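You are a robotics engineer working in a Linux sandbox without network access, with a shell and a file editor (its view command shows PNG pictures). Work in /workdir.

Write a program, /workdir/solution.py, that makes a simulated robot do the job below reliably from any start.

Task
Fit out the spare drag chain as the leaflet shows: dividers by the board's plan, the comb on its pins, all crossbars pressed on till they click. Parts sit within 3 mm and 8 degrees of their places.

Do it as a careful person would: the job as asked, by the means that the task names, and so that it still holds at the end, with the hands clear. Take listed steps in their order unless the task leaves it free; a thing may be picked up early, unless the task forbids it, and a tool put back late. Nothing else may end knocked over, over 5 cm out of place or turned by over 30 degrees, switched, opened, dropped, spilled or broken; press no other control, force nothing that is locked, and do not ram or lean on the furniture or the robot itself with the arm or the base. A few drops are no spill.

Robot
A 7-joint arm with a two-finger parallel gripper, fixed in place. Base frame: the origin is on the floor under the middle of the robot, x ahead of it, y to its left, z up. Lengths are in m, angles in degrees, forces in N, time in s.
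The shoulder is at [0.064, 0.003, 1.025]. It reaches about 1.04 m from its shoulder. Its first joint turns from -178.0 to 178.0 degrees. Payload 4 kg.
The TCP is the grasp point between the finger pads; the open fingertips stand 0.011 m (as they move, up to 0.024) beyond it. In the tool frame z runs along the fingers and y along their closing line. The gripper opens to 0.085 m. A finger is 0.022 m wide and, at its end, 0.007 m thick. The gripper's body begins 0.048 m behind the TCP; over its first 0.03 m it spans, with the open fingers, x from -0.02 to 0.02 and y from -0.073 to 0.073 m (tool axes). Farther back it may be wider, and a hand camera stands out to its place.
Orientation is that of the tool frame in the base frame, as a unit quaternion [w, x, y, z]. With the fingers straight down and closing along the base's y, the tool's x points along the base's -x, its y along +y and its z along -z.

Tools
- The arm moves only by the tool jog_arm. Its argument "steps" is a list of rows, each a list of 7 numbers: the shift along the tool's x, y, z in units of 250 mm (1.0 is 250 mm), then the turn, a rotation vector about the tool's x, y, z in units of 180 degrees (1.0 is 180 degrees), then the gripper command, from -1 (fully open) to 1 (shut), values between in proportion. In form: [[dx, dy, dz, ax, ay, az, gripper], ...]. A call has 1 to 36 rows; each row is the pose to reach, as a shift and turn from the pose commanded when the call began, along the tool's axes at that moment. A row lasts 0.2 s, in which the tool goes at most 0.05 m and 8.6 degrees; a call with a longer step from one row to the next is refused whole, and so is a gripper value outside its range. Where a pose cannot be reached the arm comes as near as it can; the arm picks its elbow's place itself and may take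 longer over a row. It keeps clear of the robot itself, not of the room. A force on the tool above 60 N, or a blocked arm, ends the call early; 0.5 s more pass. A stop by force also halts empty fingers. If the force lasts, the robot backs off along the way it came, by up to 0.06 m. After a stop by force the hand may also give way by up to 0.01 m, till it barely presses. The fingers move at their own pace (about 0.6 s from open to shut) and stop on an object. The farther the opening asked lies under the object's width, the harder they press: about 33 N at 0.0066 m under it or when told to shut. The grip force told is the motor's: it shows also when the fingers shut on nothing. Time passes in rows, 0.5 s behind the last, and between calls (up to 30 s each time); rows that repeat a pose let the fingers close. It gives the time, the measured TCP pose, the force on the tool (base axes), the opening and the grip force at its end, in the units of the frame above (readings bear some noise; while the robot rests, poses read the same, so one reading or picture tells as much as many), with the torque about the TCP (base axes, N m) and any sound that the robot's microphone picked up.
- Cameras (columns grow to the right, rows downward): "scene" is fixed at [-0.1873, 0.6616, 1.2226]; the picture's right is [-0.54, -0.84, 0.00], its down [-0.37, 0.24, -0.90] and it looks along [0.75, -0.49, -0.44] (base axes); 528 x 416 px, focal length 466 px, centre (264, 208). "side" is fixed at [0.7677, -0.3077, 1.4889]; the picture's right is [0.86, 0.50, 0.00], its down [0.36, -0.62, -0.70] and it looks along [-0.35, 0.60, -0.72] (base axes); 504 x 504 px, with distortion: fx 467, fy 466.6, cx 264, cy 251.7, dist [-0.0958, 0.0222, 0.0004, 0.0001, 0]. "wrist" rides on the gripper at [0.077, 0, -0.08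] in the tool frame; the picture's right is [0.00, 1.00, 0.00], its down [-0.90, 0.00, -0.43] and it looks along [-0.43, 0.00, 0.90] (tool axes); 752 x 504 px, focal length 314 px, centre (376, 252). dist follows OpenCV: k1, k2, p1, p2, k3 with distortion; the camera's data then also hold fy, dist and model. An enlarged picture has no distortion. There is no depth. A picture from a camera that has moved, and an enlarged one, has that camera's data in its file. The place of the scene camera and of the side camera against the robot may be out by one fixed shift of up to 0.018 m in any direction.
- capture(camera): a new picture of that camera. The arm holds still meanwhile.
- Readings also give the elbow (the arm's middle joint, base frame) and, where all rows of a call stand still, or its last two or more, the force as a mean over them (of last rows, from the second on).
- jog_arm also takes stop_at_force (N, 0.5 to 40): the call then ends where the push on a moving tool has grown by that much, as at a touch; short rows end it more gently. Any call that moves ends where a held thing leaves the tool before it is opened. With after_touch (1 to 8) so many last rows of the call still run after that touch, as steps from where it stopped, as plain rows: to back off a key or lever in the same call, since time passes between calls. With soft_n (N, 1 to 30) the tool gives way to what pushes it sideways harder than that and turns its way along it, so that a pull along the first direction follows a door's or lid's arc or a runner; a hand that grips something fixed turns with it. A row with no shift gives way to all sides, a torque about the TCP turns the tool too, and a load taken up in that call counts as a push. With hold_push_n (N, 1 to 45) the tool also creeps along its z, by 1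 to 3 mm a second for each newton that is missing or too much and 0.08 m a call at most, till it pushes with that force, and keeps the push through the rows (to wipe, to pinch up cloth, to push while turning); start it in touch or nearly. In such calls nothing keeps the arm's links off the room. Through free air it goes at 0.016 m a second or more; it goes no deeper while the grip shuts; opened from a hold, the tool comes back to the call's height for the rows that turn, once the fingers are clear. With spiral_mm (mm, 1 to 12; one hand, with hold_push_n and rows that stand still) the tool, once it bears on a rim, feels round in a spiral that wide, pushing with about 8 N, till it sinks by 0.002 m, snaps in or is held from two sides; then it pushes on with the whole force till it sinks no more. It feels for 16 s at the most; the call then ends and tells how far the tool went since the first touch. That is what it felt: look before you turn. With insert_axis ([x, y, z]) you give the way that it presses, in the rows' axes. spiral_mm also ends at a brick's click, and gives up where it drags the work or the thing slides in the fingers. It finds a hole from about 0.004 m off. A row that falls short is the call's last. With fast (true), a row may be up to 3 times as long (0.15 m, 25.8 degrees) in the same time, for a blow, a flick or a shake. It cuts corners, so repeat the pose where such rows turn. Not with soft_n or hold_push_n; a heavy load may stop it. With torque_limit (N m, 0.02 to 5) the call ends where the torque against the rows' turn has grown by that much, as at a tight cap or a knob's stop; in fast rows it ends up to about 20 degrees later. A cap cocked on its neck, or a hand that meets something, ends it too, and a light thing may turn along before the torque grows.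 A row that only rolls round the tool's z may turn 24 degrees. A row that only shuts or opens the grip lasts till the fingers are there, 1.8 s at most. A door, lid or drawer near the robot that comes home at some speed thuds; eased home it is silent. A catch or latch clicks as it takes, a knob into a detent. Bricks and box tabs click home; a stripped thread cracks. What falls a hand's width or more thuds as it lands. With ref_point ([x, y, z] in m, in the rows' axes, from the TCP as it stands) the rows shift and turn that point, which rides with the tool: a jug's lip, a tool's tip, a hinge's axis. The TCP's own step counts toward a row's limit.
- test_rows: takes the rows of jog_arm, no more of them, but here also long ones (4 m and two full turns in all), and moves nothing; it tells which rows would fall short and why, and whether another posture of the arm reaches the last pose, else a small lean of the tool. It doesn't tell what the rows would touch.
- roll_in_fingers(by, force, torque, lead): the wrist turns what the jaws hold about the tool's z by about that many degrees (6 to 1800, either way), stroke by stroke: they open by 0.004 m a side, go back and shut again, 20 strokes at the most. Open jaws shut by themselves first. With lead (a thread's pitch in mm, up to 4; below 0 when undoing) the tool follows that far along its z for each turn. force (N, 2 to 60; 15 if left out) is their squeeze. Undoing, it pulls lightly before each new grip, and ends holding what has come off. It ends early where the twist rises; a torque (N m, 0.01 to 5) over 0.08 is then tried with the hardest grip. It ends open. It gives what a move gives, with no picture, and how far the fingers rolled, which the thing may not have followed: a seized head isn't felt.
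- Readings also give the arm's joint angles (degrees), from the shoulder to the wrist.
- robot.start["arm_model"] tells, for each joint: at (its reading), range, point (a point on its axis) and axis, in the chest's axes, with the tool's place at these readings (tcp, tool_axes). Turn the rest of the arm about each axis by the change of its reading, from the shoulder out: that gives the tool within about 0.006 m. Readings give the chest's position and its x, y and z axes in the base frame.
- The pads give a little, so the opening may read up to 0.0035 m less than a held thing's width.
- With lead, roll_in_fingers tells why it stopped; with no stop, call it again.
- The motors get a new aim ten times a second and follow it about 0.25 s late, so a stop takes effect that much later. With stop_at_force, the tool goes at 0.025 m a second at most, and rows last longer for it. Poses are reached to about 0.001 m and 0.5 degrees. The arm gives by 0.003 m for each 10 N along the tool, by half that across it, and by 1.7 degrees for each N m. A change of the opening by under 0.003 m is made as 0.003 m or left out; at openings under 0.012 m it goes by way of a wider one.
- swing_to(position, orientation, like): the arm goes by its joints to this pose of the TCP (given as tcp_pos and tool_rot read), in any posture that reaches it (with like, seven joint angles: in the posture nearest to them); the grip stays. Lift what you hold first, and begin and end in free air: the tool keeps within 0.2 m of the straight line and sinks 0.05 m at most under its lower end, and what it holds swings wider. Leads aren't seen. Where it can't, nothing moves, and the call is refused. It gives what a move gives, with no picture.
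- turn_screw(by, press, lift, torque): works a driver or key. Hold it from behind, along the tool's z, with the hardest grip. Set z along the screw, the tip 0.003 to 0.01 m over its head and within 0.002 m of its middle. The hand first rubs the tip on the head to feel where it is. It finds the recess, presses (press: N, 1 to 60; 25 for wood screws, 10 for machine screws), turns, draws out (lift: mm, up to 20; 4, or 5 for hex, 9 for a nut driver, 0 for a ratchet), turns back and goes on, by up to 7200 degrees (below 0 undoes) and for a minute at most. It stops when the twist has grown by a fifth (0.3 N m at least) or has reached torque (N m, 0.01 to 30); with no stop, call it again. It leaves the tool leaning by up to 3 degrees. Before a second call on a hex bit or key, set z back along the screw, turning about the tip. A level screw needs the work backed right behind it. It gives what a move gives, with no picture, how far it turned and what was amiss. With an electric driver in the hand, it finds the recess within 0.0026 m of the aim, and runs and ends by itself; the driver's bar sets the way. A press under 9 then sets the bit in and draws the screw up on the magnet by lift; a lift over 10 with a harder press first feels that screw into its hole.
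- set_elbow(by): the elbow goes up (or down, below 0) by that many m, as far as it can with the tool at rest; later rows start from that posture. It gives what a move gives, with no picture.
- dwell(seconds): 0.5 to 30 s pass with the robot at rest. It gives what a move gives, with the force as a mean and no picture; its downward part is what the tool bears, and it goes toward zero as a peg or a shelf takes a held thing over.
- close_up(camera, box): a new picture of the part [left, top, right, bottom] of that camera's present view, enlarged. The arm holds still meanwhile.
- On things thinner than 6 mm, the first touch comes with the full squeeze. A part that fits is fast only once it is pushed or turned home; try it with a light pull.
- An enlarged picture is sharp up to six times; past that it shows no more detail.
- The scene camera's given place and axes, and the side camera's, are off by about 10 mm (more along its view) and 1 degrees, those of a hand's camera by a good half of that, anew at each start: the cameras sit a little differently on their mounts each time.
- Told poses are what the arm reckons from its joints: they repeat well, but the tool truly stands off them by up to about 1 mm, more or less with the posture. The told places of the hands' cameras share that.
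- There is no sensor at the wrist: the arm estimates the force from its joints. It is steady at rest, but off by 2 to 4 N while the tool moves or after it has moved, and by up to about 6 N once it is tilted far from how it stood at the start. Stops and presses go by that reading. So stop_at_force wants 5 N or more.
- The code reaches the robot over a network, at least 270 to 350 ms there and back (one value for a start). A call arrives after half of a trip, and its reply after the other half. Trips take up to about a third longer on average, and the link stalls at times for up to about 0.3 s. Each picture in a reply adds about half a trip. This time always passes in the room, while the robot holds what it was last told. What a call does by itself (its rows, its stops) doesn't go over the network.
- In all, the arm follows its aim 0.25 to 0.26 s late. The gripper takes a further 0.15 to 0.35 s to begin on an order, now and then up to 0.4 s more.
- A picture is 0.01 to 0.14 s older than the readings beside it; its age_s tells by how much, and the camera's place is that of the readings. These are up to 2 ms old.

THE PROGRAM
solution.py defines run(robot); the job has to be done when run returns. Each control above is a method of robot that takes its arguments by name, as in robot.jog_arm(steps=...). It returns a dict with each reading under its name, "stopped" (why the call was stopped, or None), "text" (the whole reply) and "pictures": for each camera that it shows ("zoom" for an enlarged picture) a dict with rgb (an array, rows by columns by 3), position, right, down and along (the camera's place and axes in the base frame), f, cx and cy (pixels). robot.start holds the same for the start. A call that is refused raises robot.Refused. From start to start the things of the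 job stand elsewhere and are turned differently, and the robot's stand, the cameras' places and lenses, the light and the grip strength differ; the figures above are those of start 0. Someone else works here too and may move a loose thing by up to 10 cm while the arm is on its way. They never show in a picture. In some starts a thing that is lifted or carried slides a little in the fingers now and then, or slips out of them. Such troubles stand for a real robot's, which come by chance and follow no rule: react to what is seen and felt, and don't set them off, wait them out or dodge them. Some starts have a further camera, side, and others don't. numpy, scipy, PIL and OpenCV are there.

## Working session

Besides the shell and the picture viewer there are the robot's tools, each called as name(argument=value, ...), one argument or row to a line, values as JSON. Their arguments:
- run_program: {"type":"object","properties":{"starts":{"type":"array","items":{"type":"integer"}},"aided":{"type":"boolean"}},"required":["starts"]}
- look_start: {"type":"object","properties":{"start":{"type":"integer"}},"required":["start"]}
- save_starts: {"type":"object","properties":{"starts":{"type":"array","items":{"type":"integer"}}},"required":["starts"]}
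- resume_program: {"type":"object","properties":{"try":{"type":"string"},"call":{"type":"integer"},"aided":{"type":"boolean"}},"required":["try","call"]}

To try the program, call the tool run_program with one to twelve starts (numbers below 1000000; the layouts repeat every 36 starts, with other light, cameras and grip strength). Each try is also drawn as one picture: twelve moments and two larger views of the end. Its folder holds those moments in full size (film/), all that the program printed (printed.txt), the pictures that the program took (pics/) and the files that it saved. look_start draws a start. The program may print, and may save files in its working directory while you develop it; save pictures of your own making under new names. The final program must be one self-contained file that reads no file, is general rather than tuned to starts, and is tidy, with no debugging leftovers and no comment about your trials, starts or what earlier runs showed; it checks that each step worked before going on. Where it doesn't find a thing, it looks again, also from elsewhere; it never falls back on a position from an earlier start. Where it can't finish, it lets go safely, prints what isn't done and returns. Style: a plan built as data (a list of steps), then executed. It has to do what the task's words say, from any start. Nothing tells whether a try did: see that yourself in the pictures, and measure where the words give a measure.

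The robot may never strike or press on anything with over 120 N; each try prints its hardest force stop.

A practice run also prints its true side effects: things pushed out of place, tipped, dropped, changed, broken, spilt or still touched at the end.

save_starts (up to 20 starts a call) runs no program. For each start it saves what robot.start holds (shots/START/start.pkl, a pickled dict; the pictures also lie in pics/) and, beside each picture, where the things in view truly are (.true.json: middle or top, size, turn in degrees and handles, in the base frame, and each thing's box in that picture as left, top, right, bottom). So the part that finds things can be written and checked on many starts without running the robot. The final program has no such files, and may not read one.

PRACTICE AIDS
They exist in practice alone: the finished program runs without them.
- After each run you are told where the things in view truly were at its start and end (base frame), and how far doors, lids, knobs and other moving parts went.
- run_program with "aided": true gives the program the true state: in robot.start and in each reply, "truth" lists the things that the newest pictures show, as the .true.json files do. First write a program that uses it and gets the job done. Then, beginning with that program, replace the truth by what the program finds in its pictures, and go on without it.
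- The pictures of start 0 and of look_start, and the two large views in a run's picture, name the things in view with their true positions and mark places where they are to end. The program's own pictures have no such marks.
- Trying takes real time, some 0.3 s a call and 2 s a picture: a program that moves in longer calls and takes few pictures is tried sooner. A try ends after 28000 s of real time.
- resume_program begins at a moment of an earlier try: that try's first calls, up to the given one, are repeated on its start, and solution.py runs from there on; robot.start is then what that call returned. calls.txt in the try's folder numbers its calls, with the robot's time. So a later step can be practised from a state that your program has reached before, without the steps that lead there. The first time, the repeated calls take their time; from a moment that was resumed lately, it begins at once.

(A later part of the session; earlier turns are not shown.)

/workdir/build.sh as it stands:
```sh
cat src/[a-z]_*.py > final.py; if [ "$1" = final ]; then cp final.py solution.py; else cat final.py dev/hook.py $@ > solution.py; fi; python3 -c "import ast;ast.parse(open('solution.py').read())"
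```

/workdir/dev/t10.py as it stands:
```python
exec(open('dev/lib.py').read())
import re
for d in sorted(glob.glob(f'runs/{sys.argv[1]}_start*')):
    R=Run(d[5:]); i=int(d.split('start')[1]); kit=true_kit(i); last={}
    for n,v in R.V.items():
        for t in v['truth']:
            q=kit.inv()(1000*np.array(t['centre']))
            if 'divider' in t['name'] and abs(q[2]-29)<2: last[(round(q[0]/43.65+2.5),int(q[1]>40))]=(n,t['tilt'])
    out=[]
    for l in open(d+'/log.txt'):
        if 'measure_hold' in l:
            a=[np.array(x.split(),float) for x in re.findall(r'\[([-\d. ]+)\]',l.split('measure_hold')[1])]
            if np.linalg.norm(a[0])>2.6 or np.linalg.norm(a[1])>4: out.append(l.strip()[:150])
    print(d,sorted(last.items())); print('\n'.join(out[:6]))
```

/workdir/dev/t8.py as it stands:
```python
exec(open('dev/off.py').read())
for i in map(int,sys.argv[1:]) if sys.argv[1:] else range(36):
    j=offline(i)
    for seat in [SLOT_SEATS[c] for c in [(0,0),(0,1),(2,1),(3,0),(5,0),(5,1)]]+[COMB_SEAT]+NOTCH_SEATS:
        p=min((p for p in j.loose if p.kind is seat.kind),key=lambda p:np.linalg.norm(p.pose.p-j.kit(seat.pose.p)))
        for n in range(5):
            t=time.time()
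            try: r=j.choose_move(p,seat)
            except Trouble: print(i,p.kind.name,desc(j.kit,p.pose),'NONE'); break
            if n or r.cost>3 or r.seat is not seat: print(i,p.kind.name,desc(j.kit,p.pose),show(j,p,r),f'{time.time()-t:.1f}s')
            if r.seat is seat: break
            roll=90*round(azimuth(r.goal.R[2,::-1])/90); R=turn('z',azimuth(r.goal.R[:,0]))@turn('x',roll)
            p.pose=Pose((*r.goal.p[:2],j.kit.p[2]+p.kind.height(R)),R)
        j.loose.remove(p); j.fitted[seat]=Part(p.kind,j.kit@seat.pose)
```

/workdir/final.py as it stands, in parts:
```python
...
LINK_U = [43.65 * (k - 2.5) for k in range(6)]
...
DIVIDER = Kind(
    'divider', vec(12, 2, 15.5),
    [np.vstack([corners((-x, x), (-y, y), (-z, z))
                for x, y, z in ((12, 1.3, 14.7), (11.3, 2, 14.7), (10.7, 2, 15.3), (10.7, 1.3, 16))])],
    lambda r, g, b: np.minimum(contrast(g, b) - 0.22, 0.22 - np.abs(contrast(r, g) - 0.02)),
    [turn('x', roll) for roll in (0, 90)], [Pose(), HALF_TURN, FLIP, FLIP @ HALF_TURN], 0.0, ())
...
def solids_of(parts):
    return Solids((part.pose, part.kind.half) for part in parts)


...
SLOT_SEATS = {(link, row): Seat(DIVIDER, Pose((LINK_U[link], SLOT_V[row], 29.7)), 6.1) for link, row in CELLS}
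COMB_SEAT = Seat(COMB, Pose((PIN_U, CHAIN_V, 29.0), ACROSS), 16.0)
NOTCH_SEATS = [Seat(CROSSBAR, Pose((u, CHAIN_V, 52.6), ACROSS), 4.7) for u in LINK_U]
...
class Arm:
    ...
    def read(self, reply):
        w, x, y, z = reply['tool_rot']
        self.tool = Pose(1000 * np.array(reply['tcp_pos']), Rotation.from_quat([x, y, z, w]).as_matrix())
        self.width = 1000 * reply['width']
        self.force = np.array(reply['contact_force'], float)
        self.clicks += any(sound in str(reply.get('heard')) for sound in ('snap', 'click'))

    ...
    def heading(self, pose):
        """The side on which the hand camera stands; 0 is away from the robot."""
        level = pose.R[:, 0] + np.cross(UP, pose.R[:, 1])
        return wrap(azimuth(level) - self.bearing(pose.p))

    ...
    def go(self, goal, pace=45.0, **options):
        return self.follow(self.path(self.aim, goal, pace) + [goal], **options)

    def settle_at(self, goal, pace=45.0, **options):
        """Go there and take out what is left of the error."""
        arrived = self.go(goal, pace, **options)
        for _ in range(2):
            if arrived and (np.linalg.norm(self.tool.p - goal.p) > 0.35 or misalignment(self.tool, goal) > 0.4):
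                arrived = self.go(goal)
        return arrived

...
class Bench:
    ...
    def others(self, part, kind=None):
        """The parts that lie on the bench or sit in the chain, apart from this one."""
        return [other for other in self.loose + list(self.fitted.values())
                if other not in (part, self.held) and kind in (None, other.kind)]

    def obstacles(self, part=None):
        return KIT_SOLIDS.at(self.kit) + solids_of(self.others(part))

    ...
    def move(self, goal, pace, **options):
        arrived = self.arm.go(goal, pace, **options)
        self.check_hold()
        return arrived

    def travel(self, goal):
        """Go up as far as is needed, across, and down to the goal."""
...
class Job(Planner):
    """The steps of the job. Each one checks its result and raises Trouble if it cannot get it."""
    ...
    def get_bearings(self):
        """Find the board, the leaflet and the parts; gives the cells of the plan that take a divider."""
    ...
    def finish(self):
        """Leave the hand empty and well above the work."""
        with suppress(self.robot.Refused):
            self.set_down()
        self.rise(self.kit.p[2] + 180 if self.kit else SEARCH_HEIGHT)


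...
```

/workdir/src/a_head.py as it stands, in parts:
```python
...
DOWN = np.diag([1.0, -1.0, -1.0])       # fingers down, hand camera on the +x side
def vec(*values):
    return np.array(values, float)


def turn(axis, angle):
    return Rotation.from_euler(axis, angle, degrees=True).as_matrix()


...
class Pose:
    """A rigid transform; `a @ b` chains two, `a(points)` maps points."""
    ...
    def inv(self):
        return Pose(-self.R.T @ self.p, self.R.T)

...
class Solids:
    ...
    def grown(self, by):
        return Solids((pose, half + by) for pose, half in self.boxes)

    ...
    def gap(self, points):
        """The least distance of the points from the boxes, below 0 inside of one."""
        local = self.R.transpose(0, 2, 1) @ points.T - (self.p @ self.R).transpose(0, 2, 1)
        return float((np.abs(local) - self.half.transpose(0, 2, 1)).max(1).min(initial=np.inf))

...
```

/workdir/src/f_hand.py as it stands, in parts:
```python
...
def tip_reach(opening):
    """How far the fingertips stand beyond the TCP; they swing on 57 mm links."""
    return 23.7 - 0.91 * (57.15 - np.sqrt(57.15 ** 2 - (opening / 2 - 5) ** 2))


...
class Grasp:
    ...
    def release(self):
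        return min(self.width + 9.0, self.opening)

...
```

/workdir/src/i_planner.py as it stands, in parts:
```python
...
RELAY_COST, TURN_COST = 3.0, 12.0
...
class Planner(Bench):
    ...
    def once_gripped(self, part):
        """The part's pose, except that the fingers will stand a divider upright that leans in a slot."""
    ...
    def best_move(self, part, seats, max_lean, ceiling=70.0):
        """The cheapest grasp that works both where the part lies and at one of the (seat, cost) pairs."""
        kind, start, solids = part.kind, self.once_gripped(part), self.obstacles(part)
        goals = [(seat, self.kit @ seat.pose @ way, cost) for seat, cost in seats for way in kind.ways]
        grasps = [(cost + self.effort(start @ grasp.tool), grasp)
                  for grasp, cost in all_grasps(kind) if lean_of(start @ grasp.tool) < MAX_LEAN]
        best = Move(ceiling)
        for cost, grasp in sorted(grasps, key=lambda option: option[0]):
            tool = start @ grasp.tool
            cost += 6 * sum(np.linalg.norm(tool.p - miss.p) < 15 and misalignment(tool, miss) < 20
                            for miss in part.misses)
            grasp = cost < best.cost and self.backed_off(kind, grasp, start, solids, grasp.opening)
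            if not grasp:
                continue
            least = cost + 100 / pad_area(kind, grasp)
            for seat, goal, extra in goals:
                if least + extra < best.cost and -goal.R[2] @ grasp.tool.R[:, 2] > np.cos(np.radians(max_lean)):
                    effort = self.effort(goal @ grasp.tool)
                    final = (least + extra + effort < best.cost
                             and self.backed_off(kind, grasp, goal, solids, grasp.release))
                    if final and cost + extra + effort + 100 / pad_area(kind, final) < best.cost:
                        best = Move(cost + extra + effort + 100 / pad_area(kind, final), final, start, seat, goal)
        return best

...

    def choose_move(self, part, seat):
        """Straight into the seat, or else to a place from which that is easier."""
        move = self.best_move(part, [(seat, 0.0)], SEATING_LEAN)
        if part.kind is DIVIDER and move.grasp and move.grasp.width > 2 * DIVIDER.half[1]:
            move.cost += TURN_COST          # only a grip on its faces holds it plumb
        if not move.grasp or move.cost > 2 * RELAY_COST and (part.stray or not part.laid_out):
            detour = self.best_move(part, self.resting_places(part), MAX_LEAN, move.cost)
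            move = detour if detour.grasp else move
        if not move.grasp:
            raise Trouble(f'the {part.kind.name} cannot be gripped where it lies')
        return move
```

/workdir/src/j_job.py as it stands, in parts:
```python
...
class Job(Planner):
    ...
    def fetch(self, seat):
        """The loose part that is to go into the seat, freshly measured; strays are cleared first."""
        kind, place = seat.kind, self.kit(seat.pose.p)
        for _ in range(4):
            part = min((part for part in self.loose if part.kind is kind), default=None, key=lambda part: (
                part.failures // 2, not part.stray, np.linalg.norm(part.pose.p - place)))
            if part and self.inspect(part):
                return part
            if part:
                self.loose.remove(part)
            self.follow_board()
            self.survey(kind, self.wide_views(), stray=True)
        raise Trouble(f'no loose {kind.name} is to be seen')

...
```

```bash
cd /workdir && python3 - <<'EOF'
def sub(f,a,b):
    s=open(f).read(); assert s.count(a)==1,(f,a,s.count(a)); open(f,'w').write(s.replace(a,b))
sub('src/i_planner.py',"""        if part.kind is DIVIDER and move.grasp and move.grasp.width > 2 * DIVIDER.half[1]:
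            move.cost += TURN_COST          # only a grip on its faces holds it plumb
""","")
sub('src/i_planner.py',"""            for seat, goal, extra in goals:
""","""            for seat, goal, extra in goals:
                if seat in SLOT_SEATS.values() and grasp.width > 2 * DIVIDER.half[1]:
                    extra += TURN_COST          # only a grip on its faces holds a divider plumb
""")
sub('src/i_planner.py','''    def choose_move(self''','''    def choose_part(self, seat):
        """Strays are cleared first. A seat close by a neighbour needs an upright hand, so a part in easy reach."""
        crowded = solids_of(self.fitted.values()).gap(self.kit(seat.pose.p)[None]) < 25

        def rank(part):
            distance = np.linalg.norm(part.pose.p - self.arm.shoulder)
            return part.failures // 2, not part.stray, distance if crowded or part.kind is not DIVIDER else -distance

        return min((part for part in self.loose if part.kind is seat.kind), key=rank, default=None)

    def choose_move(self''')
sub('src/j_job.py','''        """The loose part that is to go into the seat, freshly measured; strays are cleared first."""
        kind, place = seat.kind, self.kit(seat.pose.p)
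        for _ in range(4):
            part = min((part for part in self.loose if part.kind is kind), default=None, key=lambda part: (
                part.failures // 2, not part.stray, np.linalg.norm(part.pose.p - place)))
''','''        """The loose part that is to go into the seat, freshly measured."""
        kind = seat.kind
        for _ in range(4):
            part = self.choose_part(seat)
''')
sub('dev/t8.py',"p=min((p for p in j.loose if p.kind is seat.kind),key=lambda p:np.linalg.norm(p.pose.p-j.kit(seat.pose.p)))","p=j.choose_part(seat)")
sub('dev/t8.py',"if n or r.cost>3 or r.seat is not seat:","if n or r.cost>3 or r.seat is not seat or (os.environ.get('DIV') and seat.pose.p[1]>45 and p.kind is DIVIDER and abs(seat.pose.p[0])>100):")
sub('dev/t8.py',"+[COMB_SEAT]+NOTCH_SEATS:","+([] if os.environ.get('DIV') else [COMB_SEAT]+NOTCH_SEATS):")
EOF
export DIV=1 OMP_NUM_THREADS=1 OPENBLAS_NUM_THREADS=1 && (timeout 550 python3 -u dev/t8.py $(seq 0 17) > /tmp/a.txt 2>&1 & timeout 550 python3 -u dev/t8.py $(seq 18 35) > /tmp/b.txt 2>&1; wait); cat /tmp/a.txt /tmp/b.txt | awk '{print $1, $0}' | sed -E 's/^([0-9]+) .* (c [0-9.]+ w [^ ]+ pad [0-9]+ lean [^ ]+) .* (strain [^ ]+) to \[ *(-?[0-9]+).*/\1 \2 \3 u \4/' | paste - - | head -50
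```

```text
0 c 2.4 w 4.0/9.0 pad 462 lean 0/0 strain 0.0/0.0 u -109	0 c 2.4 w 4.0/9.0 pad 462 lean 0/0 strain 0.0/0.0 u 109
1 c 2.4 w 4.0/9.0 pad 462 lean 0/0 strain 0.0/0.0 u -109	1 c 2.4 w 4.0/9.0 pad 462 lean 0/0 strain 0.0/0.0 u 109
2 c 3.3 w 4.0/9.0 pad 419 lean 15/15 strain 0.2/0.0 u -109	2 c 2.4 w 4.0/9.0 pad 462 lean 0/0 strain 0.0/0.0 u -109
2 c 2.4 w 4.0/9.0 pad 462 lean 0/0 strain 0.0/0.0 u 109	3 c 4.5 w 4.0/9.0 pad 388 lean 20/20 strain 0.5/0.0 u -109
3 c 2.4 w 4.0/9.0 pad 462 lean 0/0 strain 0.0/0.0 u -109	3 c 3.7 w 4.0/9.0 pad 419 lean 15/15 strain 0.4/0.0 u -22
3 c 2.4 w 4.0/9.0 pad 462 lean 0/0 strain 0.0/0.0 u 109	4 c 4.5 w 4.0/9.0 pad 388 lean 20/20 strain 0.5/0.0 u -109
4 c 2.4 w 4.0/9.0 pad 462 lean 0/0 strain 0.0/0.0 u -109	4 c 3.7 w 4.0/9.0 pad 419 lean 15/15 strain 0.4/0.0 u -22
4 c 2.4 w 4.0/9.0 pad 462 lean 0/0 strain 0.0/0.0 u 109	5 c 4.5 w 4.0/9.0 pad 388 lean 20/20 strain 0.5/0.0 u -109
5 c 2.4 w 4.0/9.0 pad 462 lean 0/0 strain 0.0/0.0 u -109	5 c 3.7 w 4.0/9.0 pad 419 lean 15/15 strain 0.4/0.0 u -22
5 c 2.4 w 4.0/9.0 pad 462 lean 0/0 strain 0.0/0.0 u 109	6 c 2.4 w 4.0/9.0 pad 462 lean 0/0 strain 0.0/0.0 u -109
6 c 2.4 w 4.0/9.0 pad 462 lean 0/0 strain 0.0/0.0 u 109	7 c 2.4 w 4.0/9.0 pad 462 lean 0/0 strain 0.1/0.0 u -109
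7 c 2.4 w 4.0/9.0 pad 462 lean 0/0 strain 0.0/0.0 u 109	8 c 2.4 w 4.0/9.0 pad 462 lean 0/0 strain 0.0/0.0 u -109
8 c 2.4 w 4.0/9.0 pad 462 lean 0/0 strain 0.0/0.0 u 109	9 c 2.4 w 4.0/9.0 pad 462 lean 0/0 strain 0.0/0.0 u -109
9 c 2.4 w 4.0/9.0 pad 462 lean 0/0 strain 0.0/0.0 u 109	10 c 2.4 w 4.0/9.0 pad 462 lean 0/0 strain 0.0/0.0 u -109
10 c 2.4 w 4.0/9.0 pad 462 lean 0/0 strain 0.0/0.0 u 109	11 c 2.4 w 4.0/9.0 pad 462 lean 0/0 strain 0.0/0.0 u -109
11 c 2.4 w 4.0/9.0 pad 462 lean 0/0 strain 0.0/0.0 u 109	12 c 3.3 w 4.0/9.0 pad 419 lean 15/15 strain 0.2/0.0 u -109
12 c 2.4 w 4.0/9.0 pad 462 lean 0/0 strain 0.0/0.0 u -109	12 c 2.4 w 4.0/9.0 pad 462 lean 0/0 strain 0.0/0.0 u 109
13 c 2.4 w 4.0/9.0 pad 462 lean 0/0 strain 0.0/0.0 u -109	13 c 2.4 w 4.0/9.0 pad 462 lean 0/0 strain 0.0/0.0 u 109
14 c 2.4 w 4.0/9.0 pad 462 lean 0/0 strain 0.0/0.0 u -109	14 c 2.4 w 4.0/9.0 pad 462 lean 0/0 strain 0.0/0.0 u 109
15 c 2.4 w 4.0/9.0 pad 462 lean 0/0 strain 0.0/0.0 u -109	15 c 2.4 w 4.0/9.0 pad 462 lean 0/0 strain 0.0/0.0 u 109
16 c 2.4 w 4.0/9.0 pad 462 lean 0/0 strain 0.0/0.0 u -109	16 c 2.4 w 4.0/9.0 pad 462 lean 0/0 strain 0.0/0.0 u 109
17 c 2.4 w 4.0/9.0 pad 462 lean 0/0 strain 0.0/0.0 u -109	17 c 2.4 w 4.0/9.0 pad 462 lean 0/0 strain 0.0/0.0 u 109
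18 c 2.4 w 4.0/9.0 pad 462 lean 0/0 strain 0.0/0.0 u -109	18 c 2.4 w 4.0/9.0 pad 462 lean 0/0 strain 0.0/0.0 u 109
19 c 5.6 w 4.0/9.0 pad 362 lean 25/25 strain 0.6/0.0 u -109	19 c 2.4 w 4.0/9.0 pad 462 lean 0/0 strain 0.0/0.0 u -109
19 c 4.5 w 4.0/9.0 pad 388 lean 20/20 strain 0.5/0.0 u -22	19 c 2.4 w 4.0/9.0 pad 462 lean 0/0 strain 0.0/0.0 u 109
20 c 2.4 w 4.0/9.0 pad 462 lean 0/0 strain 0.0/0.0 u -109	20 c 2.4 w 4.0/9.0 pad 462 lean 0/0 strain 0.0/0.0 u 109
21 c 3.3 w 4.0/9.0 pad 419 lean 15/15 strain 0.2/0.0 u -109	21 c 2.4 w 4.0/9.0 pad 462 lean 0/0 strain 0.0/0.0 u -109
21 c 2.4 w 4.0/9.0 pad 462 lean 0/0 strain 0.0/0.0 u 109	22 c 3.7 w 4.0/9.0 pad 419 lean 15/15 strain 0.4/0.0 u -109
22 c 2.4 w 4.0/9.0 pad 462 lean 0/0 strain 0.0/0.0 u -109	22 c 3.1 w 4.0/9.0 pad 436 lean 10/10 strain 0.3/0.0 u -22
22 c 2.4 w 4.0/9.0 pad 462 lean 0/0 strain 0.0/0.0 u 109	23 c 2.4 w 4.0/9.0 pad 462 lean 0/0 strain 0.0/0.0 u -109
23 c 2.4 w 4.0/9.0 pad 462 lean 0/0 strain 0.0/0.0 u 109	24 c 3.3 w 4.0/9.0 pad 419 lean 15/15 strain 0.2/0.0 u -109
24 c 2.4 w 4.0/9.0 pad 462 lean 0/0 strain 0.0/0.0 u -109	24 c 2.4 w 4.0/9.0 pad 462 lean 0/0 strain 0.0/0.0 u 109
25 c 2.4 w 4.0/9.0 pad 462 lean 0/0 strain 0.0/0.0 u -109	25 c 2.4 w 4.0/9.0 pad 462 lean 0/0 strain 0.0/0.0 u 109
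26 c 4.5 w 4.0/9.0 pad 388 lean 20/20 strain 0.5/0.0 u -109	26 c 2.4 w 4.0/9.0 pad 462 lean 0/0 strain 0.0/0.0 u -109
26 c 3.7 w 4.0/9.0 pad 419 lean 15/15 strain 0.4/0.0 u -22	26 c 2.4 w 4.0/9.0 pad 462 lean 0/0 strain 0.0/0.0 u 109
27 c 2.4 w 4.0/9.0 pad 462 lean 0/0 strain 0.0/0.0 u -109	27 c 2.4 w 4.0/9.0 pad 462 lean 0/0 strain 0.0/0.0 u 109
28 c 3.3 w 4.0/9.0 pad 419 lean 15/15 strain 0.2/0.0 u -109	28 c 2.4 w 4.0/9.0 pad 462 lean 0/0 strain 0.0/0.0 u -109
28 c 2.4 w 4.0/9.0 pad 462 lean 0/0 strain 0.0/0.0 u 109	29 c 2.4 w 4.0/9.0 pad 462 lean 0/0 strain 0.0/0.0 u -109
29 c 2.4 w 4.0/9.0 pad 462 lean 0/0 strain 0.0/0.0 u 109	30 c 5.7 w 4.0/9.0 pad 362 lean 25/25 strain 0.6/0.0 u -109
30 c 2.4 w 4.0/9.0 pad 462 lean 0/0 strain 0.0/0.0 u -109	30 c 4.5 w 4.0/9.0 pad 388 lean 20/20 strain 0.5/0.0 u -22
30 c 2.4 w 4.0/9.0 pad 462 lean 0/0 strain 0.0/0.0 u 109	31 c 2.4 w 4.0/9.0 pad 462 lean 0/0 strain 0.0/0.0 u -109
31 c 2.4 w 4.0/9.0 pad 462 lean 0/0 strain 0.0/0.0 u 109	32 c 2.4 w 4.0/9.0 pad 462 lean 0/0 strain 0.1/0.0 u -109
32 c 2.4 w 4.0/9.0 pad 462 lean 0/0 strain 0.0/0.0 u 109	33 c 2.4 w 4.0/9.0 pad 462 lean 0/0 strain 0.0/0.0 u -109
33 c 2.4 w 4.0/9.0 pad 462 lean 0/0 strain 0.0/0.0 u 109	34 c 2.4 w 4.0/9.0 pad 462 lean 0/0 strain 0.0/0.0 u -109
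34 c 2.4 w 4.0/9.0 pad 462 lean 0/0 strain 0.0/0.0 u 109	35 c 3.7 w 4.0/9.0 pad 419 lean 15/15 strain 0.4/0.0 u -109
35 c 2.4 w 4.0/9.0 pad 462 lean 0/0 strain 0.0/0.0 u -109	35 c 3.1 w 4.0/9.0 pad 436 lean 10/10 strain 0.3/0.0 u -22
35 c 2.4 w 4.0/9.0 pad 462 lean 0/0 strain 0.0/0.0 u 109	
```

```bash
cd /workdir && cat > dev/e7.py <<'EOF'

def _run(robot):
    j = Job(robot); arm = j.arm
    j.get_bearings()
    arm.opening = 0.0
    u = (LINK_U[2] + LINK_U[3]) / 2
    R = min((j.kit.R @ turn('z', y) @ DOWN for y in (0, 180)), key=lambda R: abs(arm.heading(Pose(j.kit((u, 40, 60)), R))))
    def at(v, d): return Pose(j.kit((u, v, 52 - d + tip_reach(0))), R)
    j.travel(at(40, -15))
    for d in (3, 5, 8, 12, 16, 20, 25, 29):
        out = []
        for s in (1, -1):
            arm.settle_at(at(40, d), 8.0); f0 = arm.force
            arm.go(at(40 + s * 30, d), 1.5, pushing=True, stop_at_force=5)
            out.append((j.kit.inv()(arm.tool.p)[1], ((arm.force - f0) @ j.kit.R)[1]))
        print(d, np.round(out, 1).tolist(), 'thickness', round((64 - (out[0][0] - out[1][0])) / 2, 1), 'w', arm.width)
    arm.settle_at(at(40, 10), 8.0); j.finish()
EOF
sh build.sh dev/e7.py; grep -n "release" /tmp/src_old/f_hand.py /tmp/src_old/*job*.py | head
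```

```text
/tmp/src_old/f_hand.py:39:    def release(self):
/tmp/src_old/i_job.py:73:                    final = self.backed_off(kind, grasp, goal, solids, grasp.release)
/tmp/src_old/i_job.py:163:    def release(self):
/tmp/src_old/i_job.py:167:        arm.set_opening(self.grasp.release)
/tmp/src_old/i_job.py:179:            if (self.clearance(tool, self.obstacles(), self.grasp.width, self.grasp.release) < -1.0
/tmp/src_old/i_job.py:186:                return self.release()
/tmp/src_old/i_job.py:199:            self.release()
```

run_program(
  starts=[1],
)

```text
start 1: the program ran to its end; ended at 213 s after 86 calls; force stops 0; side effects: none; picture: runs/016_start1/film.png
truly, at the start (base frame, m): yellow divider middle [0.371, 0.52, 0.764], turned -45.0 degrees; yellow divider middle [0.336, 0.555, 0.764], turned -45.0 degrees; yellow divider middle [0.311, 0.46, 0.764], turned -45.0 degrees; yellow divider middle [0.276, 0.495, 0.764], turned -45.0 degrees; yellow divider middle [0.251, 0.4, 0.764], turned -45.0 degrees; yellow divider middle [0.216, 0.435, 0.764], turned -45.0 degrees; strain relief comb middle [0.297, 0.239, 0.76], turned 100.0 degrees; blue crossbar middle [0.654, 0.209, 0.754], turned -45.0 degrees; blue crossbar middle [0.682, 0.18, 0.754], turned -45.0 degrees; blue crossbar middle [0.741, 0.174, 0.754], turned 122.0 degrees; blue crossbar middle [0.482, 0.089, 0.754], turned -118.0 degrees; blue crossbar middle [0.54, 0.028, 0.754], turned -50.0 degrees; blue crossbar middle [0.639, 0.003, 0.75], turned 67.0 degrees; spare drag chain middle [0.488, 0.332, 0.775], turned -45.0 degrees; chain kit board middle [0.46, 0.304, 0.748], turned -45.0 degrees; green bead box middle [0.237, 0.767, 0.751], turned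 -45.0 degrees
truly, at the end (base frame, m): yellow divider middle [0.371, 0.52, 0.764], turned -45.0 degrees; yellow divider middle [0.336, 0.555, 0.764], turned -45.0 degrees; yellow divider middle [0.311, 0.46, 0.764], turned -45.0 degrees; yellow divider middle [0.276, 0.495, 0.764], turned -45.0 degrees; yellow divider middle [0.251, 0.4, 0.764], turned -45.0 degrees; yellow divider middle [0.216, 0.435, 0.764], turned -45.0 degrees; strain relief comb middle [0.297, 0.239, 0.76], turned 100.0 degrees; blue crossbar middle [0.654, 0.209, 0.754], turned -45.0 degrees; blue crossbar middle [0.682, 0.18, 0.754], turned -45.0 degrees; blue crossbar middle [0.741, 0.174, 0.754], turned 122.0 degrees; blue crossbar middle [0.482, 0.089, 0.754], turned -118.0 degrees; blue crossbar middle [0.54, 0.028, 0.754], turned -50.0 degrees; blue crossbar middle [0.639, 0.002, 0.75], turned 67.0 degrees; spare drag chain middle [0.488, 0.332, 0.775], turned -45.0 degrees; chain kit board middle [0.46, 0.304, 0.748], turned -45.0 degrees; chain leaflet middle [0.627, 0.602, 0.873], turned -37.0 degrees
3 [[65.2, -2.0], [13.2, 1.6]] thickness 6.0 w 0.0
5 [[65.3, -1.6], [13.3, 1.2]] thickness 6.0 w 0.0
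8 [[60.2, -0.4], [18.2, 0.2]] thickness 11.0 w 0.0
12 [[59.1, -0.7], [20.0, -0.6]] thickness 12.4 w 0.0
16 [[58.8, -1.1], [19.9, 1.6]] thickness 12.6 w 0.0
20 [[58.7, -1.1], [20.0, 1.7]] thickness 12.6 w 0.0
25 [[58.7, -1.3], [20.1, 0.2]] thickness 12.7 w 0.0
29 [[58.5, -1.2], [20.1, 1.4]] thickness 12.8 w 0.0
```

```bash
cd /workdir && python3 - <<'EOF'
def sub(f,a,b):
    s=open(f).read(); assert s.count(a)==1,(f,a,s.count(a)); open(f,'w').write(s.replace(a,b))
sub('src/f_hand.py',"return min(self.width + 9.0, self.opening)","return self.width + 8.4")
sub('src/i_planner.py',"""        kind, start, solids = part.kind, self.once_gripped(part), self.obstacles(part)
""","""        kind, start = part.kind, self.once_gripped(part)
        solids = self.obstacles(part) + solids_of(self.others(part, DIVIDER)).grown(vec(0, 2, 0))   # they tip at a touch
""")
EOF
export DIV=1 OMP_NUM_THREADS=1 OPENBLAS_NUM_THREADS=1 && (timeout 550 python3 -u dev/t8.py $(seq 0 17) > /tmp/a.txt 2>&1 & timeout 550 python3 -u dev/t8.py $(seq 18 35) > /tmp/b.txt 2>&1; wait); cat /tmp/a.txt /tmp/b.txt | sed -E 's/^([0-9]+) .* (c [0-9.]+ w [^ ]+ pad [0-9]+ lean [^ ]+) .* (strain [^ ]+) to \[ *(-?[0-9]+).*/\2 \3 u \4/' | sort | uniq -c
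```

```text
     36 c 0.9 w 4.0/20.0 pad 110 lean 0/0 strain 0.0/0.0 u -109
     36 c 0.9 w 4.0/20.0 pad 110 lean 0/0 strain 0.0/0.0 u 109
      1 c 3.4 w 4.0/20.0 pad 362 lean 25/25 strain 0.6/0.0 u -109
      1 c 3.5 w 4.0/20.0 pad 362 lean 25/25 strain 0.6/0.0 u -109
```

```bash
cd /workdir && sh build.sh
```

```text
(no output)
```

run_program(
  starts=[2,13,7,9,28,35],
  aided=true,
)

```text
start 2: the program ran to its end; ended at 891 s after 476 calls; force stops 0; side effects: none; picture: runs/017_start2/film.png
truly, at the start (base frame, m): yellow divider middle [0.301, 0.661, 0.764], turned -45.0 degrees; yellow divider middle [0.265, 0.696, 0.764], turned -45.0 degrees; yellow divider middle [0.24, 0.601, 0.764], turned -45.0 degrees; yellow divider middle [0.205, 0.636, 0.764], turned -45.0 degrees; yellow divider middle [0.18, 0.541, 0.764], turned -45.0 degrees; yellow divider middle [0.145, 0.576, 0.764], turned -45.0 degrees; strain relief comb middle [0.252, 0.38, 0.762], turned 14.0 degrees; blue crossbar middle [0.583, 0.35, 0.754], turned -45.0 degrees; blue crossbar middle [0.612, 0.322, 0.754], turned -45.0 degrees; blue crossbar middle [0.67, 0.272, 0.752], turned 91.0 degrees; blue crossbar middle [0.438, 0.274, 0.754], turned -151.0 degrees; blue crossbar middle [0.443, 0.181, 0.754], turned 47.0 degrees; blue crossbar middle [0.506, 0.139, 0.754], turned -59.0 degrees; spare drag chain middle [0.417, 0.474, 0.775], turned -45.0 degrees; chain kit board middle [0.389, 0.445, 0.748], turned -45.0 degrees; green hose plug middle [0.75, 0.248, 0.747], turned -45.0 degrees
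truly, at the end (base frame, m): yellow divider middle [0.41, 0.497, 0.778], turned -45.0 degrees; yellow divider middle [0.333, 0.543, 0.778], turned -45.0 degrees; yellow divider middle [0.487, 0.389, 0.778], turned -45.0 degrees; yellow divider middle [0.425, 0.451, 0.778], turned -45.0 degrees; yellow divider middle [0.348, 0.559, 0.778], turned -45.0 degrees; yellow divider middle [0.503, 0.405, 0.778], turned -45.0 degrees; strain relief comb middle [0.312, 0.579, 0.778], turned -45.0 degrees; blue crossbar middle [0.433, 0.459, 0.801], turned -45.0 degrees; blue crossbar middle [0.464, 0.428, 0.801], turned -45.0 degrees; blue crossbar middle [0.494, 0.397, 0.801], turned 135.0 degrees; blue crossbar middle [0.371, 0.52, 0.801], turned -45.0 degrees; blue crossbar middle [0.34, 0.551, 0.801], turned -45.0 degrees; blue crossbar middle [0.402, 0.489, 0.801], turned -45.0 degrees; spare drag chain middle [0.417, 0.474, 0.775], turned -45.0 degrees; chain kit board middle [0.389, 0.446, 0.748], turned -45.0 degrees; chain leaflet middle [0.675, 0.631, 0.873], turned -48.0 degrees
Trying again: a crossbar slipped out of the fingers.
The drag chain is fitted out.

start 13: the program ran to its end; ended at 874 s after 472 calls; force stops 0; side effects: none; picture: runs/017_start13/film.png
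truly, at the start (base frame, m): yellow divider middle [0.336, 0.555, 0.764], turned -45.0 degrees; yellow divider middle [0.301, 0.59, 0.764], turned -45.0 degrees; yellow divider middle [0.276, 0.495, 0.764], turned -45.0 degrees; yellow divider middle [0.24, 0.53, 0.764], turned -45.0 degrees; yellow divider middle [0.216, 0.435, 0.764], turned -45.0 degrees; yellow divider middle [0.18, 0.47, 0.764], turned -45.0 degrees; strain relief comb middle [0.209, 0.37, 0.762], turned -175.0 degrees; blue crossbar middle [0.619, 0.244, 0.754], turned -45.0 degrees; blue crossbar middle [0.647, 0.216, 0.754], turned -45.0 degrees; blue crossbar middle [0.673, 0.156, 0.754], turned 30.0 degrees; blue crossbar middle [0.441, 0.128, 0.754], turned 75.0 degrees; blue crossbar middle [0.467, 0.065, 0.752], turned -41.0 degrees; blue crossbar middle [0.543, 0.035, 0.754], turned 104.0 degrees
truly, at the end (base frame, m): yellow divider middle [0.446, 0.391, 0.778], turned -45.0 degrees; yellow divider middle [0.368, 0.438, 0.778], turned -45.0 degrees; yellow divider middle [0.522, 0.283, 0.778], turned -45.0 degrees; yellow divider middle [0.46, 0.344, 0.778], turned -45.0 degrees; yellow divider middle [0.383, 0.453, 0.778], turned -45.0 degrees; yellow divider middle [0.538, 0.299, 0.778], turned -45.0 degrees; strain relief comb middle [0.348, 0.473, 0.778], turned 135.0 degrees; blue crossbar middle [0.468, 0.352, 0.801], turned -45.0 degrees; blue crossbar middle [0.499, 0.322, 0.801], turned -45.0 degrees; blue crossbar middle [0.53, 0.291, 0.801], turned 135.0 degrees; blue crossbar middle [0.376, 0.445, 0.801], turned 135.0 degrees; blue crossbar middle [0.406, 0.414, 0.801], turned -45.0 degrees; blue crossbar middle [0.437, 0.383, 0.801], turned 135.0 degrees; spare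 drag chain middle [0.453, 0.368, 0.775], turned -45.0 degrees; chain kit board middle [0.424, 0.34, 0.748], turned -45.0 degrees; chain leaflet middle [0.694, 0.538, 0.873], turned -44.0 degrees
Trying again: a crossbar slipped out of the fingers.
The drag chain is fitted out.

start 7: the program ran to its end; ended at 80 s after 28 calls; force stops 0; side effects: none; picture: runs/017_start7/film.png
truly, at the start (base frame, m): yellow divider middle [0.336, 0.484, 0.764], turned -45.0 degrees; yellow divider middle [0.301, 0.52, 0.764], turned -45.0 degrees; yellow divider middle [0.276, 0.424, 0.764], turned -45.0 degrees; yellow divider middle [0.24, 0.46, 0.764], turned -45.0 degrees; yellow divider middle [0.216, 0.364, 0.764], turned -45.0 degrees; yellow divider middle [0.18, 0.4, 0.764], turned -45.0 degrees; strain relief comb middle [0.247, 0.303, 0.762], turned 128.0 degrees; blue crossbar middle [0.619, 0.173, 0.754], turned -45.0 degrees; blue crossbar middle [0.702, 0.206, 0.754], turned -101.0 degrees; blue crossbar middle [0.789, 0.133, 0.745], turned -34.0 degrees; blue crossbar middle [0.527, 0.081, 0.754], turned -45.0 degrees; blue crossbar middle [0.555, 0.053, 0.754], turned -45.0 degrees; blue crossbar middle [0.679, 0.043, 0.745], turned -42.0 degrees; green hose plug middle [0.786, 0.071, 0.747], turned -45.0 degrees; green hose plug middle [0.818, 0.039, 0.747], turned -45.0 degrees; red hose plug middle [0.849, 0.008, 0.747], turned -45.0 degrees
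truly, at the end (base frame, m): yellow divider middle [0.336, 0.484, 0.764], turned -45.0 degrees; yellow divider middle [0.301, 0.52, 0.764], turned -45.0 degrees; yellow divider middle [0.276, 0.424, 0.764], turned -45.0 degrees; yellow divider middle [0.24, 0.46, 0.764], turned -45.0 degrees; yellow divider middle [0.216, 0.364, 0.764], turned -45.0 degrees; yellow divider middle [0.18, 0.4, 0.764], turned -45.0 degrees; strain relief comb middle [0.247, 0.303, 0.762], turned 128.0 degrees; blue crossbar middle [0.619, 0.173, 0.754], turned -45.0 degrees; blue crossbar middle [0.702, 0.206, 0.754], turned -101.0 degrees; blue crossbar middle [0.789, 0.133, 0.745], turned -34.0 degrees; blue crossbar middle [0.527, 0.081, 0.754], turned -45.0 degrees; blue crossbar middle [0.555, 0.053, 0.754], turned -45.0 degrees; blue crossbar middle [0.679, 0.043, 0.745], turned -42.0 degrees; chain leaflet middle [0.593, 0.473, 0.873], turned -45.0 degrees; spare drag chain middle [0.453, 0.297, 0.775], turned -45.0 degrees; chain kit board middle [0.424, 0.269, 0.748], turned -45.0 degrees
Stopped: the arm did not get there. Not done: divider in link 1, near slot; divider in link 1, far slot; divider in link 3, far slot; divider in link 4, near slot; divider in link 6, near slot; divider in link 6, far slot; comb on its pins; divider in link 1, near slot, checked before it is covered; divider in link 1, far slot, checked before it is covered; crossbar laid on link 1; crossbar of link 1 pressed till it clicks; crossbar laid on link 2; crossbar of link 2 pressed till it clicks; divider in link 3, far slot, checked before it is covered; crossbar laid on link 3; crossbar of link 3 pressed till it clicks; divider in link 4, near slot, checked before it is covered; crossbar laid on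 link 4; crossbar of link 4 pressed till it clicks; crossbar laid on link 5; crossbar of link 5 pressed till it clicks; divider in link 6, near slot, checked before it is covered; divider in link 6, far slot, checked before it is covered; crossbar laid on link 6; crossbar of link 6 pressed till it clicks; comb checked; crossbar of link 1 checked; crossbar of link 2 checked; crossbar of link 3 checked; crossbar of link 4 checked; crossbar of link 5 checked; crossbar of link 6 checked

start 9: the program ran to its end; ended at 772 s after 420 calls; force stops 0; side effects: none; picture: runs/017_start9/film.png
truly, at the start (base frame, m): yellow divider middle [0.23, 0.661, 0.764], turned -45.0 degrees; yellow divider middle [0.194, 0.696, 0.764], turned -45.0 degrees; yellow divider middle [0.17, 0.601, 0.764], turned -45.0 degrees; yellow divider middle [0.134, 0.636, 0.764], turned -45.0 degrees; yellow divider middle [0.11, 0.541, 0.764], turned -45.0 degrees; yellow divider middle [0.074, 0.576, 0.764], turned -45.0 degrees; strain relief comb middle [0.175, 0.351, 0.758], turned -173.0 degrees; blue crossbar middle [0.513, 0.35, 0.754], turned -45.0 degrees; blue crossbar middle [0.615, 0.403, 0.745], turned -134.0 degrees; blue crossbar middle [0.598, 0.283, 0.754], turned -171.0 degrees; blue crossbar middle [0.389, 0.277, 0.754], turned 59.0 degrees; blue crossbar middle [0.449, 0.23, 0.754], turned -45.0 degrees; blue crossbar middle [0.496, 0.216, 0.754], turned -45.0 degrees; spare drag chain middle [0.346, 0.474, 0.775], turned -45.0 degrees; chain kit board middle [0.318, 0.445, 0.748], turned -45.0 degrees; green hose plug middle [0.68, 0.248, 0.747], turned -45.0 degrees
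truly, at the end (base frame, m): yellow divider middle [0.339, 0.498, 0.778], turned -45.0 degrees; yellow divider middle [0.26, 0.542, 0.778], turned -45.0 degrees; yellow divider middle [0.416, 0.389, 0.778], turned -45.0 degrees; yellow divider middle [0.355, 0.451, 0.778], turned -45.0 degrees; yellow divider middle [0.277, 0.559, 0.778], turned -45.0 degrees; yellow divider middle [0.432, 0.404, 0.778], turned -45.0 degrees; strain relief comb middle [0.241, 0.58, 0.778], turned 135.0 degrees; blue crossbar middle [0.513, 0.35, 0.754], turned -45.0 degrees; blue crossbar middle [0.615, 0.403, 0.745], turned -134.0 degrees; blue crossbar middle [0.599, 0.283, 0.754], turned -172.0 degrees; blue crossbar middle [0.389, 0.277, 0.754], turned 59.0 degrees; blue crossbar middle [0.449, 0.23, 0.754], turned -45.0 degrees; blue crossbar middle [0.496, 0.216, 0.754], turned -45.0 degrees; chain kit board middle [0.318, 0.446, 0.748], turned -45.0 degrees; spare drag chain middle [0.347, 0.474, 0.775], turned -45.0 degrees; green hose plug middle [0.68, 0.248, 0.747], turned -45.0 degrees
Trying again: the fingers did not get hold of the divider.
Trying again: the fingers did not get hold of the divider.
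Trying again: the fingers did not get hold of the divider.
Trying again: the fingers did not get hold of the divider.
Trying again: the fingers did not get hold of the divider.
Trying again: the fingers did not get hold of the divider.
Trying again: the fingers did not get hold of the divider.
Trying again: the fingers did not get hold of the divider.
Trying again: the fingers did not get hold of the divider.
Trying again: the fingers did not get hold of the divider.
Trying again: the fingers did not get hold of the divider.
Trying again: the fingers did not get hold of the divider.
Stopped: the fingers did not get hold of the divider. Not done: divider in link 1, near slot, checked before it is covered; divider in link 1, far slot, checked before it is covered; crossbar laid on link 1; crossbar of link 1 pressed till it clicks; crossbar laid on link 2; crossbar of link 2 pressed till it clicks; divider in link 3, far slot, checked before it is covered; crossbar laid on link 3; crossbar of link 3 pressed till it clicks; divider in link 4, near slot, checked before it is covered; crossbar laid on link 4; crossbar of link 4 pressed till it clicks; crossbar laid on link 5; crossbar of link 5 pressed till it clicks; divider in link 6, near slot, checked before it is covered; divider in link 6, far slot, checked before it is covered; crossbar laid on link 6; crossbar of link 6 pressed till it clicks; comb checked; crossbar of link 1 checked; crossbar of link 2 checked; crossbar of link 3 checked; crossbar of link 4 checked; crossbar of link 5 checked; crossbar of link 6 checked

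start 28: the program ran to its end; ended at 1098 s after 608 calls; force stops 0; side effects: none; picture: runs/017_start28/film.png
truly, at the start (base frame, m): yellow divider middle [0.301, 0.661, 0.764], turned -45.0 degrees; yellow divider middle [0.265, 0.697, 0.764], turned -45.0 degrees; yellow divider middle [0.24, 0.601, 0.764], turned -45.0 degrees; yellow divider middle [0.205, 0.636, 0.764], turned -45.0 degrees; yellow divider middle [0.18, 0.541, 0.764], turned -45.0 degrees; yellow divider middle [0.145, 0.576, 0.764], turned -45.0 degrees; strain relief comb middle [0.257, 0.404, 0.762], turned -141.0 degrees; blue crossbar middle [0.63, 0.424, 0.753], turned -101.0 degrees; blue crossbar middle [0.592, 0.289, 0.754], turned 146.0 degrees; blue crossbar middle [0.703, 0.343, 0.754], turned -148.0 degrees; blue crossbar middle [0.481, 0.273, 0.754], turned 78.0 degrees; blue crossbar middle [0.52, 0.23, 0.754], turned -45.0 degrees; blue crossbar middle [0.548, 0.202, 0.754], turned -45.0 degrees; chain kit board middle [0.389, 0.445, 0.748], turned -45.0 degrees; spare drag chain middle [0.417, 0.474, 0.775], turned -45.0 degrees
truly, at the end (base frame, m): yellow divider middle [0.41, 0.497, 0.778], turned -45.0 degrees; yellow divider middle [0.333, 0.543, 0.778], turned -45.0 degrees; yellow divider middle [0.487, 0.389, 0.778], turned -45.0 degrees; yellow divider middle [0.425, 0.451, 0.778], turned -45.0 degrees; yellow divider middle [0.348, 0.558, 0.778], turned -45.0 degrees; yellow divider middle [0.502, 0.405, 0.778], turned -45.0 degrees; strain relief comb middle [0.312, 0.579, 0.778], turned -45.0 degrees; blue crossbar middle [0.464, 0.428, 0.801], turned 135.0 degrees; blue crossbar middle [0.433, 0.459, 0.801], turned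 135.0 degrees; blue crossbar middle [0.494, 0.397, 0.801], turned 135.0 degrees; blue crossbar middle [0.34, 0.551, 0.801], turned 135.0 degrees; blue crossbar middle [0.371, 0.52, 0.801], turned -45.0 degrees; blue crossbar middle [0.402, 0.489, 0.801], turned -45.0 degrees; spare drag chain middle [0.417, 0.474, 0.775], turned -45.0 degrees; chain kit board middle [0.389, 0.446, 0.748], turned -45.0 degrees; chain leaflet middle [0.634, 0.693, 0.873], turned -32.0 degrees
Trying again: the crossbar is no longer where it was.
Trying again: the fingers did not get hold of the crossbar.
Trying again: the fingers did not get hold of the crossbar.
The drag chain is fitted out.

start 35: the program ran to its end; ended at 1080 s after 545 calls; force stops 0; side effects: none; picture: runs/017_start35/film.png
truly, at the start (base frame, m): yellow divider middle [0.442, 0.59, 0.764], turned -45.0 degrees; yellow divider middle [0.407, 0.626, 0.764], turned -45.0 degrees; yellow divider middle [0.382, 0.53, 0.764], turned -45.0 degrees; yellow divider middle [0.346, 0.566, 0.764], turned -45.0 degrees; yellow divider middle [0.322, 0.47, 0.764], turned -45.0 degrees; yellow divider middle [0.286, 0.506, 0.764], turned -45.0 degrees; strain relief comb middle [0.402, 0.333, 0.762], turned -137.0 degrees; blue crossbar middle [0.779, 0.357, 0.748], turned 138.0 degrees; blue crossbar middle [0.722, 0.248, 0.754], turned -107.0 degrees; blue crossbar middle [0.813, 0.135, 0.745], turned -132.0 degrees; blue crossbar middle [0.639, 0.211, 0.754], turned 144.0 degrees; blue crossbar middle [0.661, 0.159, 0.754], turned -45.0 degrees; blue crossbar middle [0.752, 0.077, 0.745], turned 82.0 degrees; chain kit board middle [0.53, 0.375, 0.748], turned -45.0 degrees
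truly, at the end (base frame, m): yellow divider middle [0.552, 0.426, 0.778], turned -45.0 degrees; yellow divider middle [0.474, 0.473, 0.778], turned -45.0 degrees; yellow divider middle [0.628, 0.319, 0.778], turned -45.0 degrees; yellow divider middle [0.566, 0.38, 0.778], turned 135.0 degrees; yellow divider middle [0.49, 0.488, 0.778], turned -45.0 degrees; yellow divider middle [0.644, 0.334, 0.778], turned -45.0 degrees; strain relief comb middle [0.454, 0.509, 0.778], turned 135.0 degrees; blue crossbar middle [0.779, 0.357, 0.748], turned 138.0 degrees; blue crossbar middle [0.574, 0.388, 0.801], turned -45.0 degrees; blue crossbar middle [0.605, 0.357, 0.801], turned -45.0 degrees; blue crossbar middle [0.482, 0.48, 0.801], turned 135.0 degrees; blue crossbar middle [0.513, 0.449, 0.801], turned -45.0 degrees; blue crossbar middle [0.543, 0.419, 0.801], turned 135.0 degrees; chain kit board middle [0.53, 0.375, 0.748], turned -45.0 degrees; spare drag chain middle [0.559, 0.403, 0.775], turned -45.0 degrees; green hose plug middle [0.892, 0.177, 0.747], turned -45.0 degrees
Trying again: a divider slipped out of the fingers.
Trying again: a comb slipped out of the fingers.
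Trying again: the crossbar cannot be gripped where it lies.
Trying again: the crossbar cannot be gripped where it lies.
Trying again: the crossbar cannot be gripped where it lies.
Trying again: the crossbar cannot be gripped where it lies.
Trying again: the crossbar cannot be gripped where it lies.
Trying again: the crossbar cannot be gripped where it lies.
Trying again: the crossbar cannot be gripped where it lies.
Trying again: the crossbar cannot be gripped where it lies.
Trying again: the crossbar cannot be gripped where it lies.
Trying again: the crossbar cannot be gripped where it lies.
Trying again: the crossbar cannot be gripped where it lies.
Trying again: the crossbar cannot be gripped where it lies.
Stopped: the crossbar cannot be gripped where it lies. Not done: crossbar laid on link 6; crossbar of link 6 pressed till it clicks; comb checked; crossbar of link 1 checked; crossbar of link 2 checked; crossbar of link 3 checked; crossbar of link 4 checked; crossbar of link 5 checked; crossbar of link 6 checked
```

```bash
cd /workdir; grep -H leaflet runs/017*/log.txt | cut -c1-160; echo; tail -12 runs/017_start7/log.txt | cut -c1-220; echo; python3 dev/t10.py 017 2>&1 | cut -c1-220
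```

```text
runs/017_start13/log.txt:[21 62s] leaflet 0.39 [627. 468. 740.] -45.0 [ 52. 235.  -9.] yaw 0.0 pitch 0.0 roll 62.0
runs/017_start13/log.txt:[23 68s] leaflet 0.41 [627. 468. 740.] -45.0 [ 52. 235.  -9.] yaw 0.0 pitch 0.0 roll 62.0
runs/017_start13/log.txt:[25 73s] leaflet 0.39 [624. 471. 740.] -45.0 [ 48. 235.  -9.] yaw 0.0 pitch 0.0 roll 62.0
runs/017_start2/log.txt:[21 62s] leaflet 0.49 [602. 567. 740.] -48.0 [ 63.9 236.7  -9. ] yaw -3.0 pitch 0.0 roll 62.0
runs/017_start28/log.txt:[21 60s] leaflet 0.47 [582. 612. 740.] -33.0 [ 19.6 254.2  -9. ] yaw 12.0 pitch 0.0 roll 62.0
runs/017_start35/log.txt:[21 61s] leaflet 0.45 [705. 522. 741.] -54.0 [ 19.8 226.9  -9. ] yaw -9.0 pitch 0.0 roll 62.0
runs/017_start35/log.txt:[23 66s] leaflet 0.45 [703. 525. 741.] -54.0 [ 15.8 227.5  -9. ] yaw -9.0 pitch 0.0 roll 62.0
runs/017_start35/log.txt:[25 71s] leaflet 0.45 [705. 522. 741.] -54.0 [ 19.8 226.9  -9. ] yaw -9.0 pitch 0.0 roll 62.0
runs/017_start7/log.txt:[21 62s] leaflet 0.42 [527. 406. 740.] -45.0 [-24. 170.  -9.] yaw -0.0 pitch 0.0 roll 62.0
runs/017_start7/log.txt:[23 68s] leaflet 0.44 [527. 406. 740.] -45.0 [-24. 170.  -9.] yaw -0.0 pitch 0.0 roll 62.0
runs/017_start7/log.txt:[25 73s] leaflet 0.42 [527. 406. 740.] -45.0 [-24. 170.  -9.] yaw -0.0 pitch 0.0 roll 62.0
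runs/017_start9/log.txt:[21 61s] leaflet 0.47 [385. 697. 740.] -51.0 [-131.3  223.8   -9. ] yaw -6.0 pitch 0.0 roll 62.0

[19 51s]   survey crossbar [240.5 152.1   4.8] yaw 31.3 pitch -11.0 roll -15.7  |true-est [0.6 0.4 0.6] yaw -56 tilt 19
[19 51s]   survey crossbar [245.1 -60.1   6.4] yaw 90.0 pitch 0.2 roll -3.7  |true-est [ 0.3  0.4 -1.1] yaw -0 tilt 0
[19 51s]   survey crossbar [354.3 162.1  -2.1] yaw 100.4 pitch -3.3 roll -2.6  |true-est [ 0.   0.3 -1.5] yaw 11 tilt 0
[21 62s] leaflet 0.42 [527. 406. 740.] -45.0 [-24. 170.  -9.] yaw -0.0 pitch 0.0 roll 62.0
[23 68s] leaflet 0.44 [527. 406. 740.] -45.0 [-24. 170.  -9.] yaw -0.0 pitch 0.0 roll 62.0
[25 73s] leaflet 0.42 [527. 406. 740.] -45.0 [-24. 170.  -9.] yaw -0.0 pitch 0.0 roll 62.0
[25 73s] cells YY...YY...YY
[25 73s] STEP fit divider [-109.   29.   30.]
[26 77s]   ! jog_arm None REACH None F [ 1.5 -0.5 -2. ] w 0.085 J [175. -26.  95.  96.  42.  57. -51.]
[27 78s]   ! jog_arm None REACH None F [ 1.4 -1.  -0.5] w 0.085 J [175. -28.  92.  96.  46.  59. -54.]
[27 78s] TROUBLE the arm did not get there
[28 80s] end cpu 18

runs/017_start13 [((0, 0), (471, 0)), ((0, 1), (471, 0)), ((2, 1), (471, 0)), ((3, 0), (471, 0)), ((5, 0), (471, 0)), ((5, 1), (471, 0))]
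[194 376s]     measure_hold comb [-0.7  0.4 -3. ] [ 0.2  1.4 -0.2] merit 0.80  |true-est [-0.7  1.7  1. ] yaw -180 tilt 1
runs/017_start2 [((0, 0), (475, 0)), ((0, 1), (475, 0)), ((2, 1), (475, 0)), ((3, 0), (475, 0)), ((5, 0), (475, 0)), ((5, 1), (475, 0))]
[431 813s]     measure_hold crossbar [ 0.9 -0.3 -3.5] [ 0.1 -1.9 -0.1] merit 0.74  |true-est [-0.8 -0.3 -2.7] yaw -180 tilt 0
runs/017_start28 [((0, 0), (607, 0)), ((0, 1), (607, 0)), ((2, 1), (607, 0)), ((3, 0), (607, 0)), ((5, 0), (607, 0)), ((5, 1), (607, 0))]
[280 516s]     measure_hold crossbar [1.1 1.1 2.3] [-0.  -1.6 -0.1] merit 0.87  |true-est [ 1.4 -1.7 -2.5] yaw -0 tilt 1
runs/017_start35 [((0, 0), (544, 0)), ((0, 1), (544, 0)), ((2, 1), (544, 0)), ((3, 0), (544, 0)), ((5, 0), (544, 0)), ((5, 1), (544, 0))]
[381 723s]     measure_hold crossbar [1.8 0.2 1.9] [-0.  -2.2 -0.3] merit 0.75  |true-est [-0.1 -2.3 -3.4] yaw -0 tilt 1
runs/017_start7 []

runs/017_start9 [((0, 0), (419, 11)), ((0, 1), (419, 0)), ((2, 1), (419, 0)), ((3, 0), (419, 0)), ((5, 0), (419, 0)), ((5, 1), (419, 0))]
```

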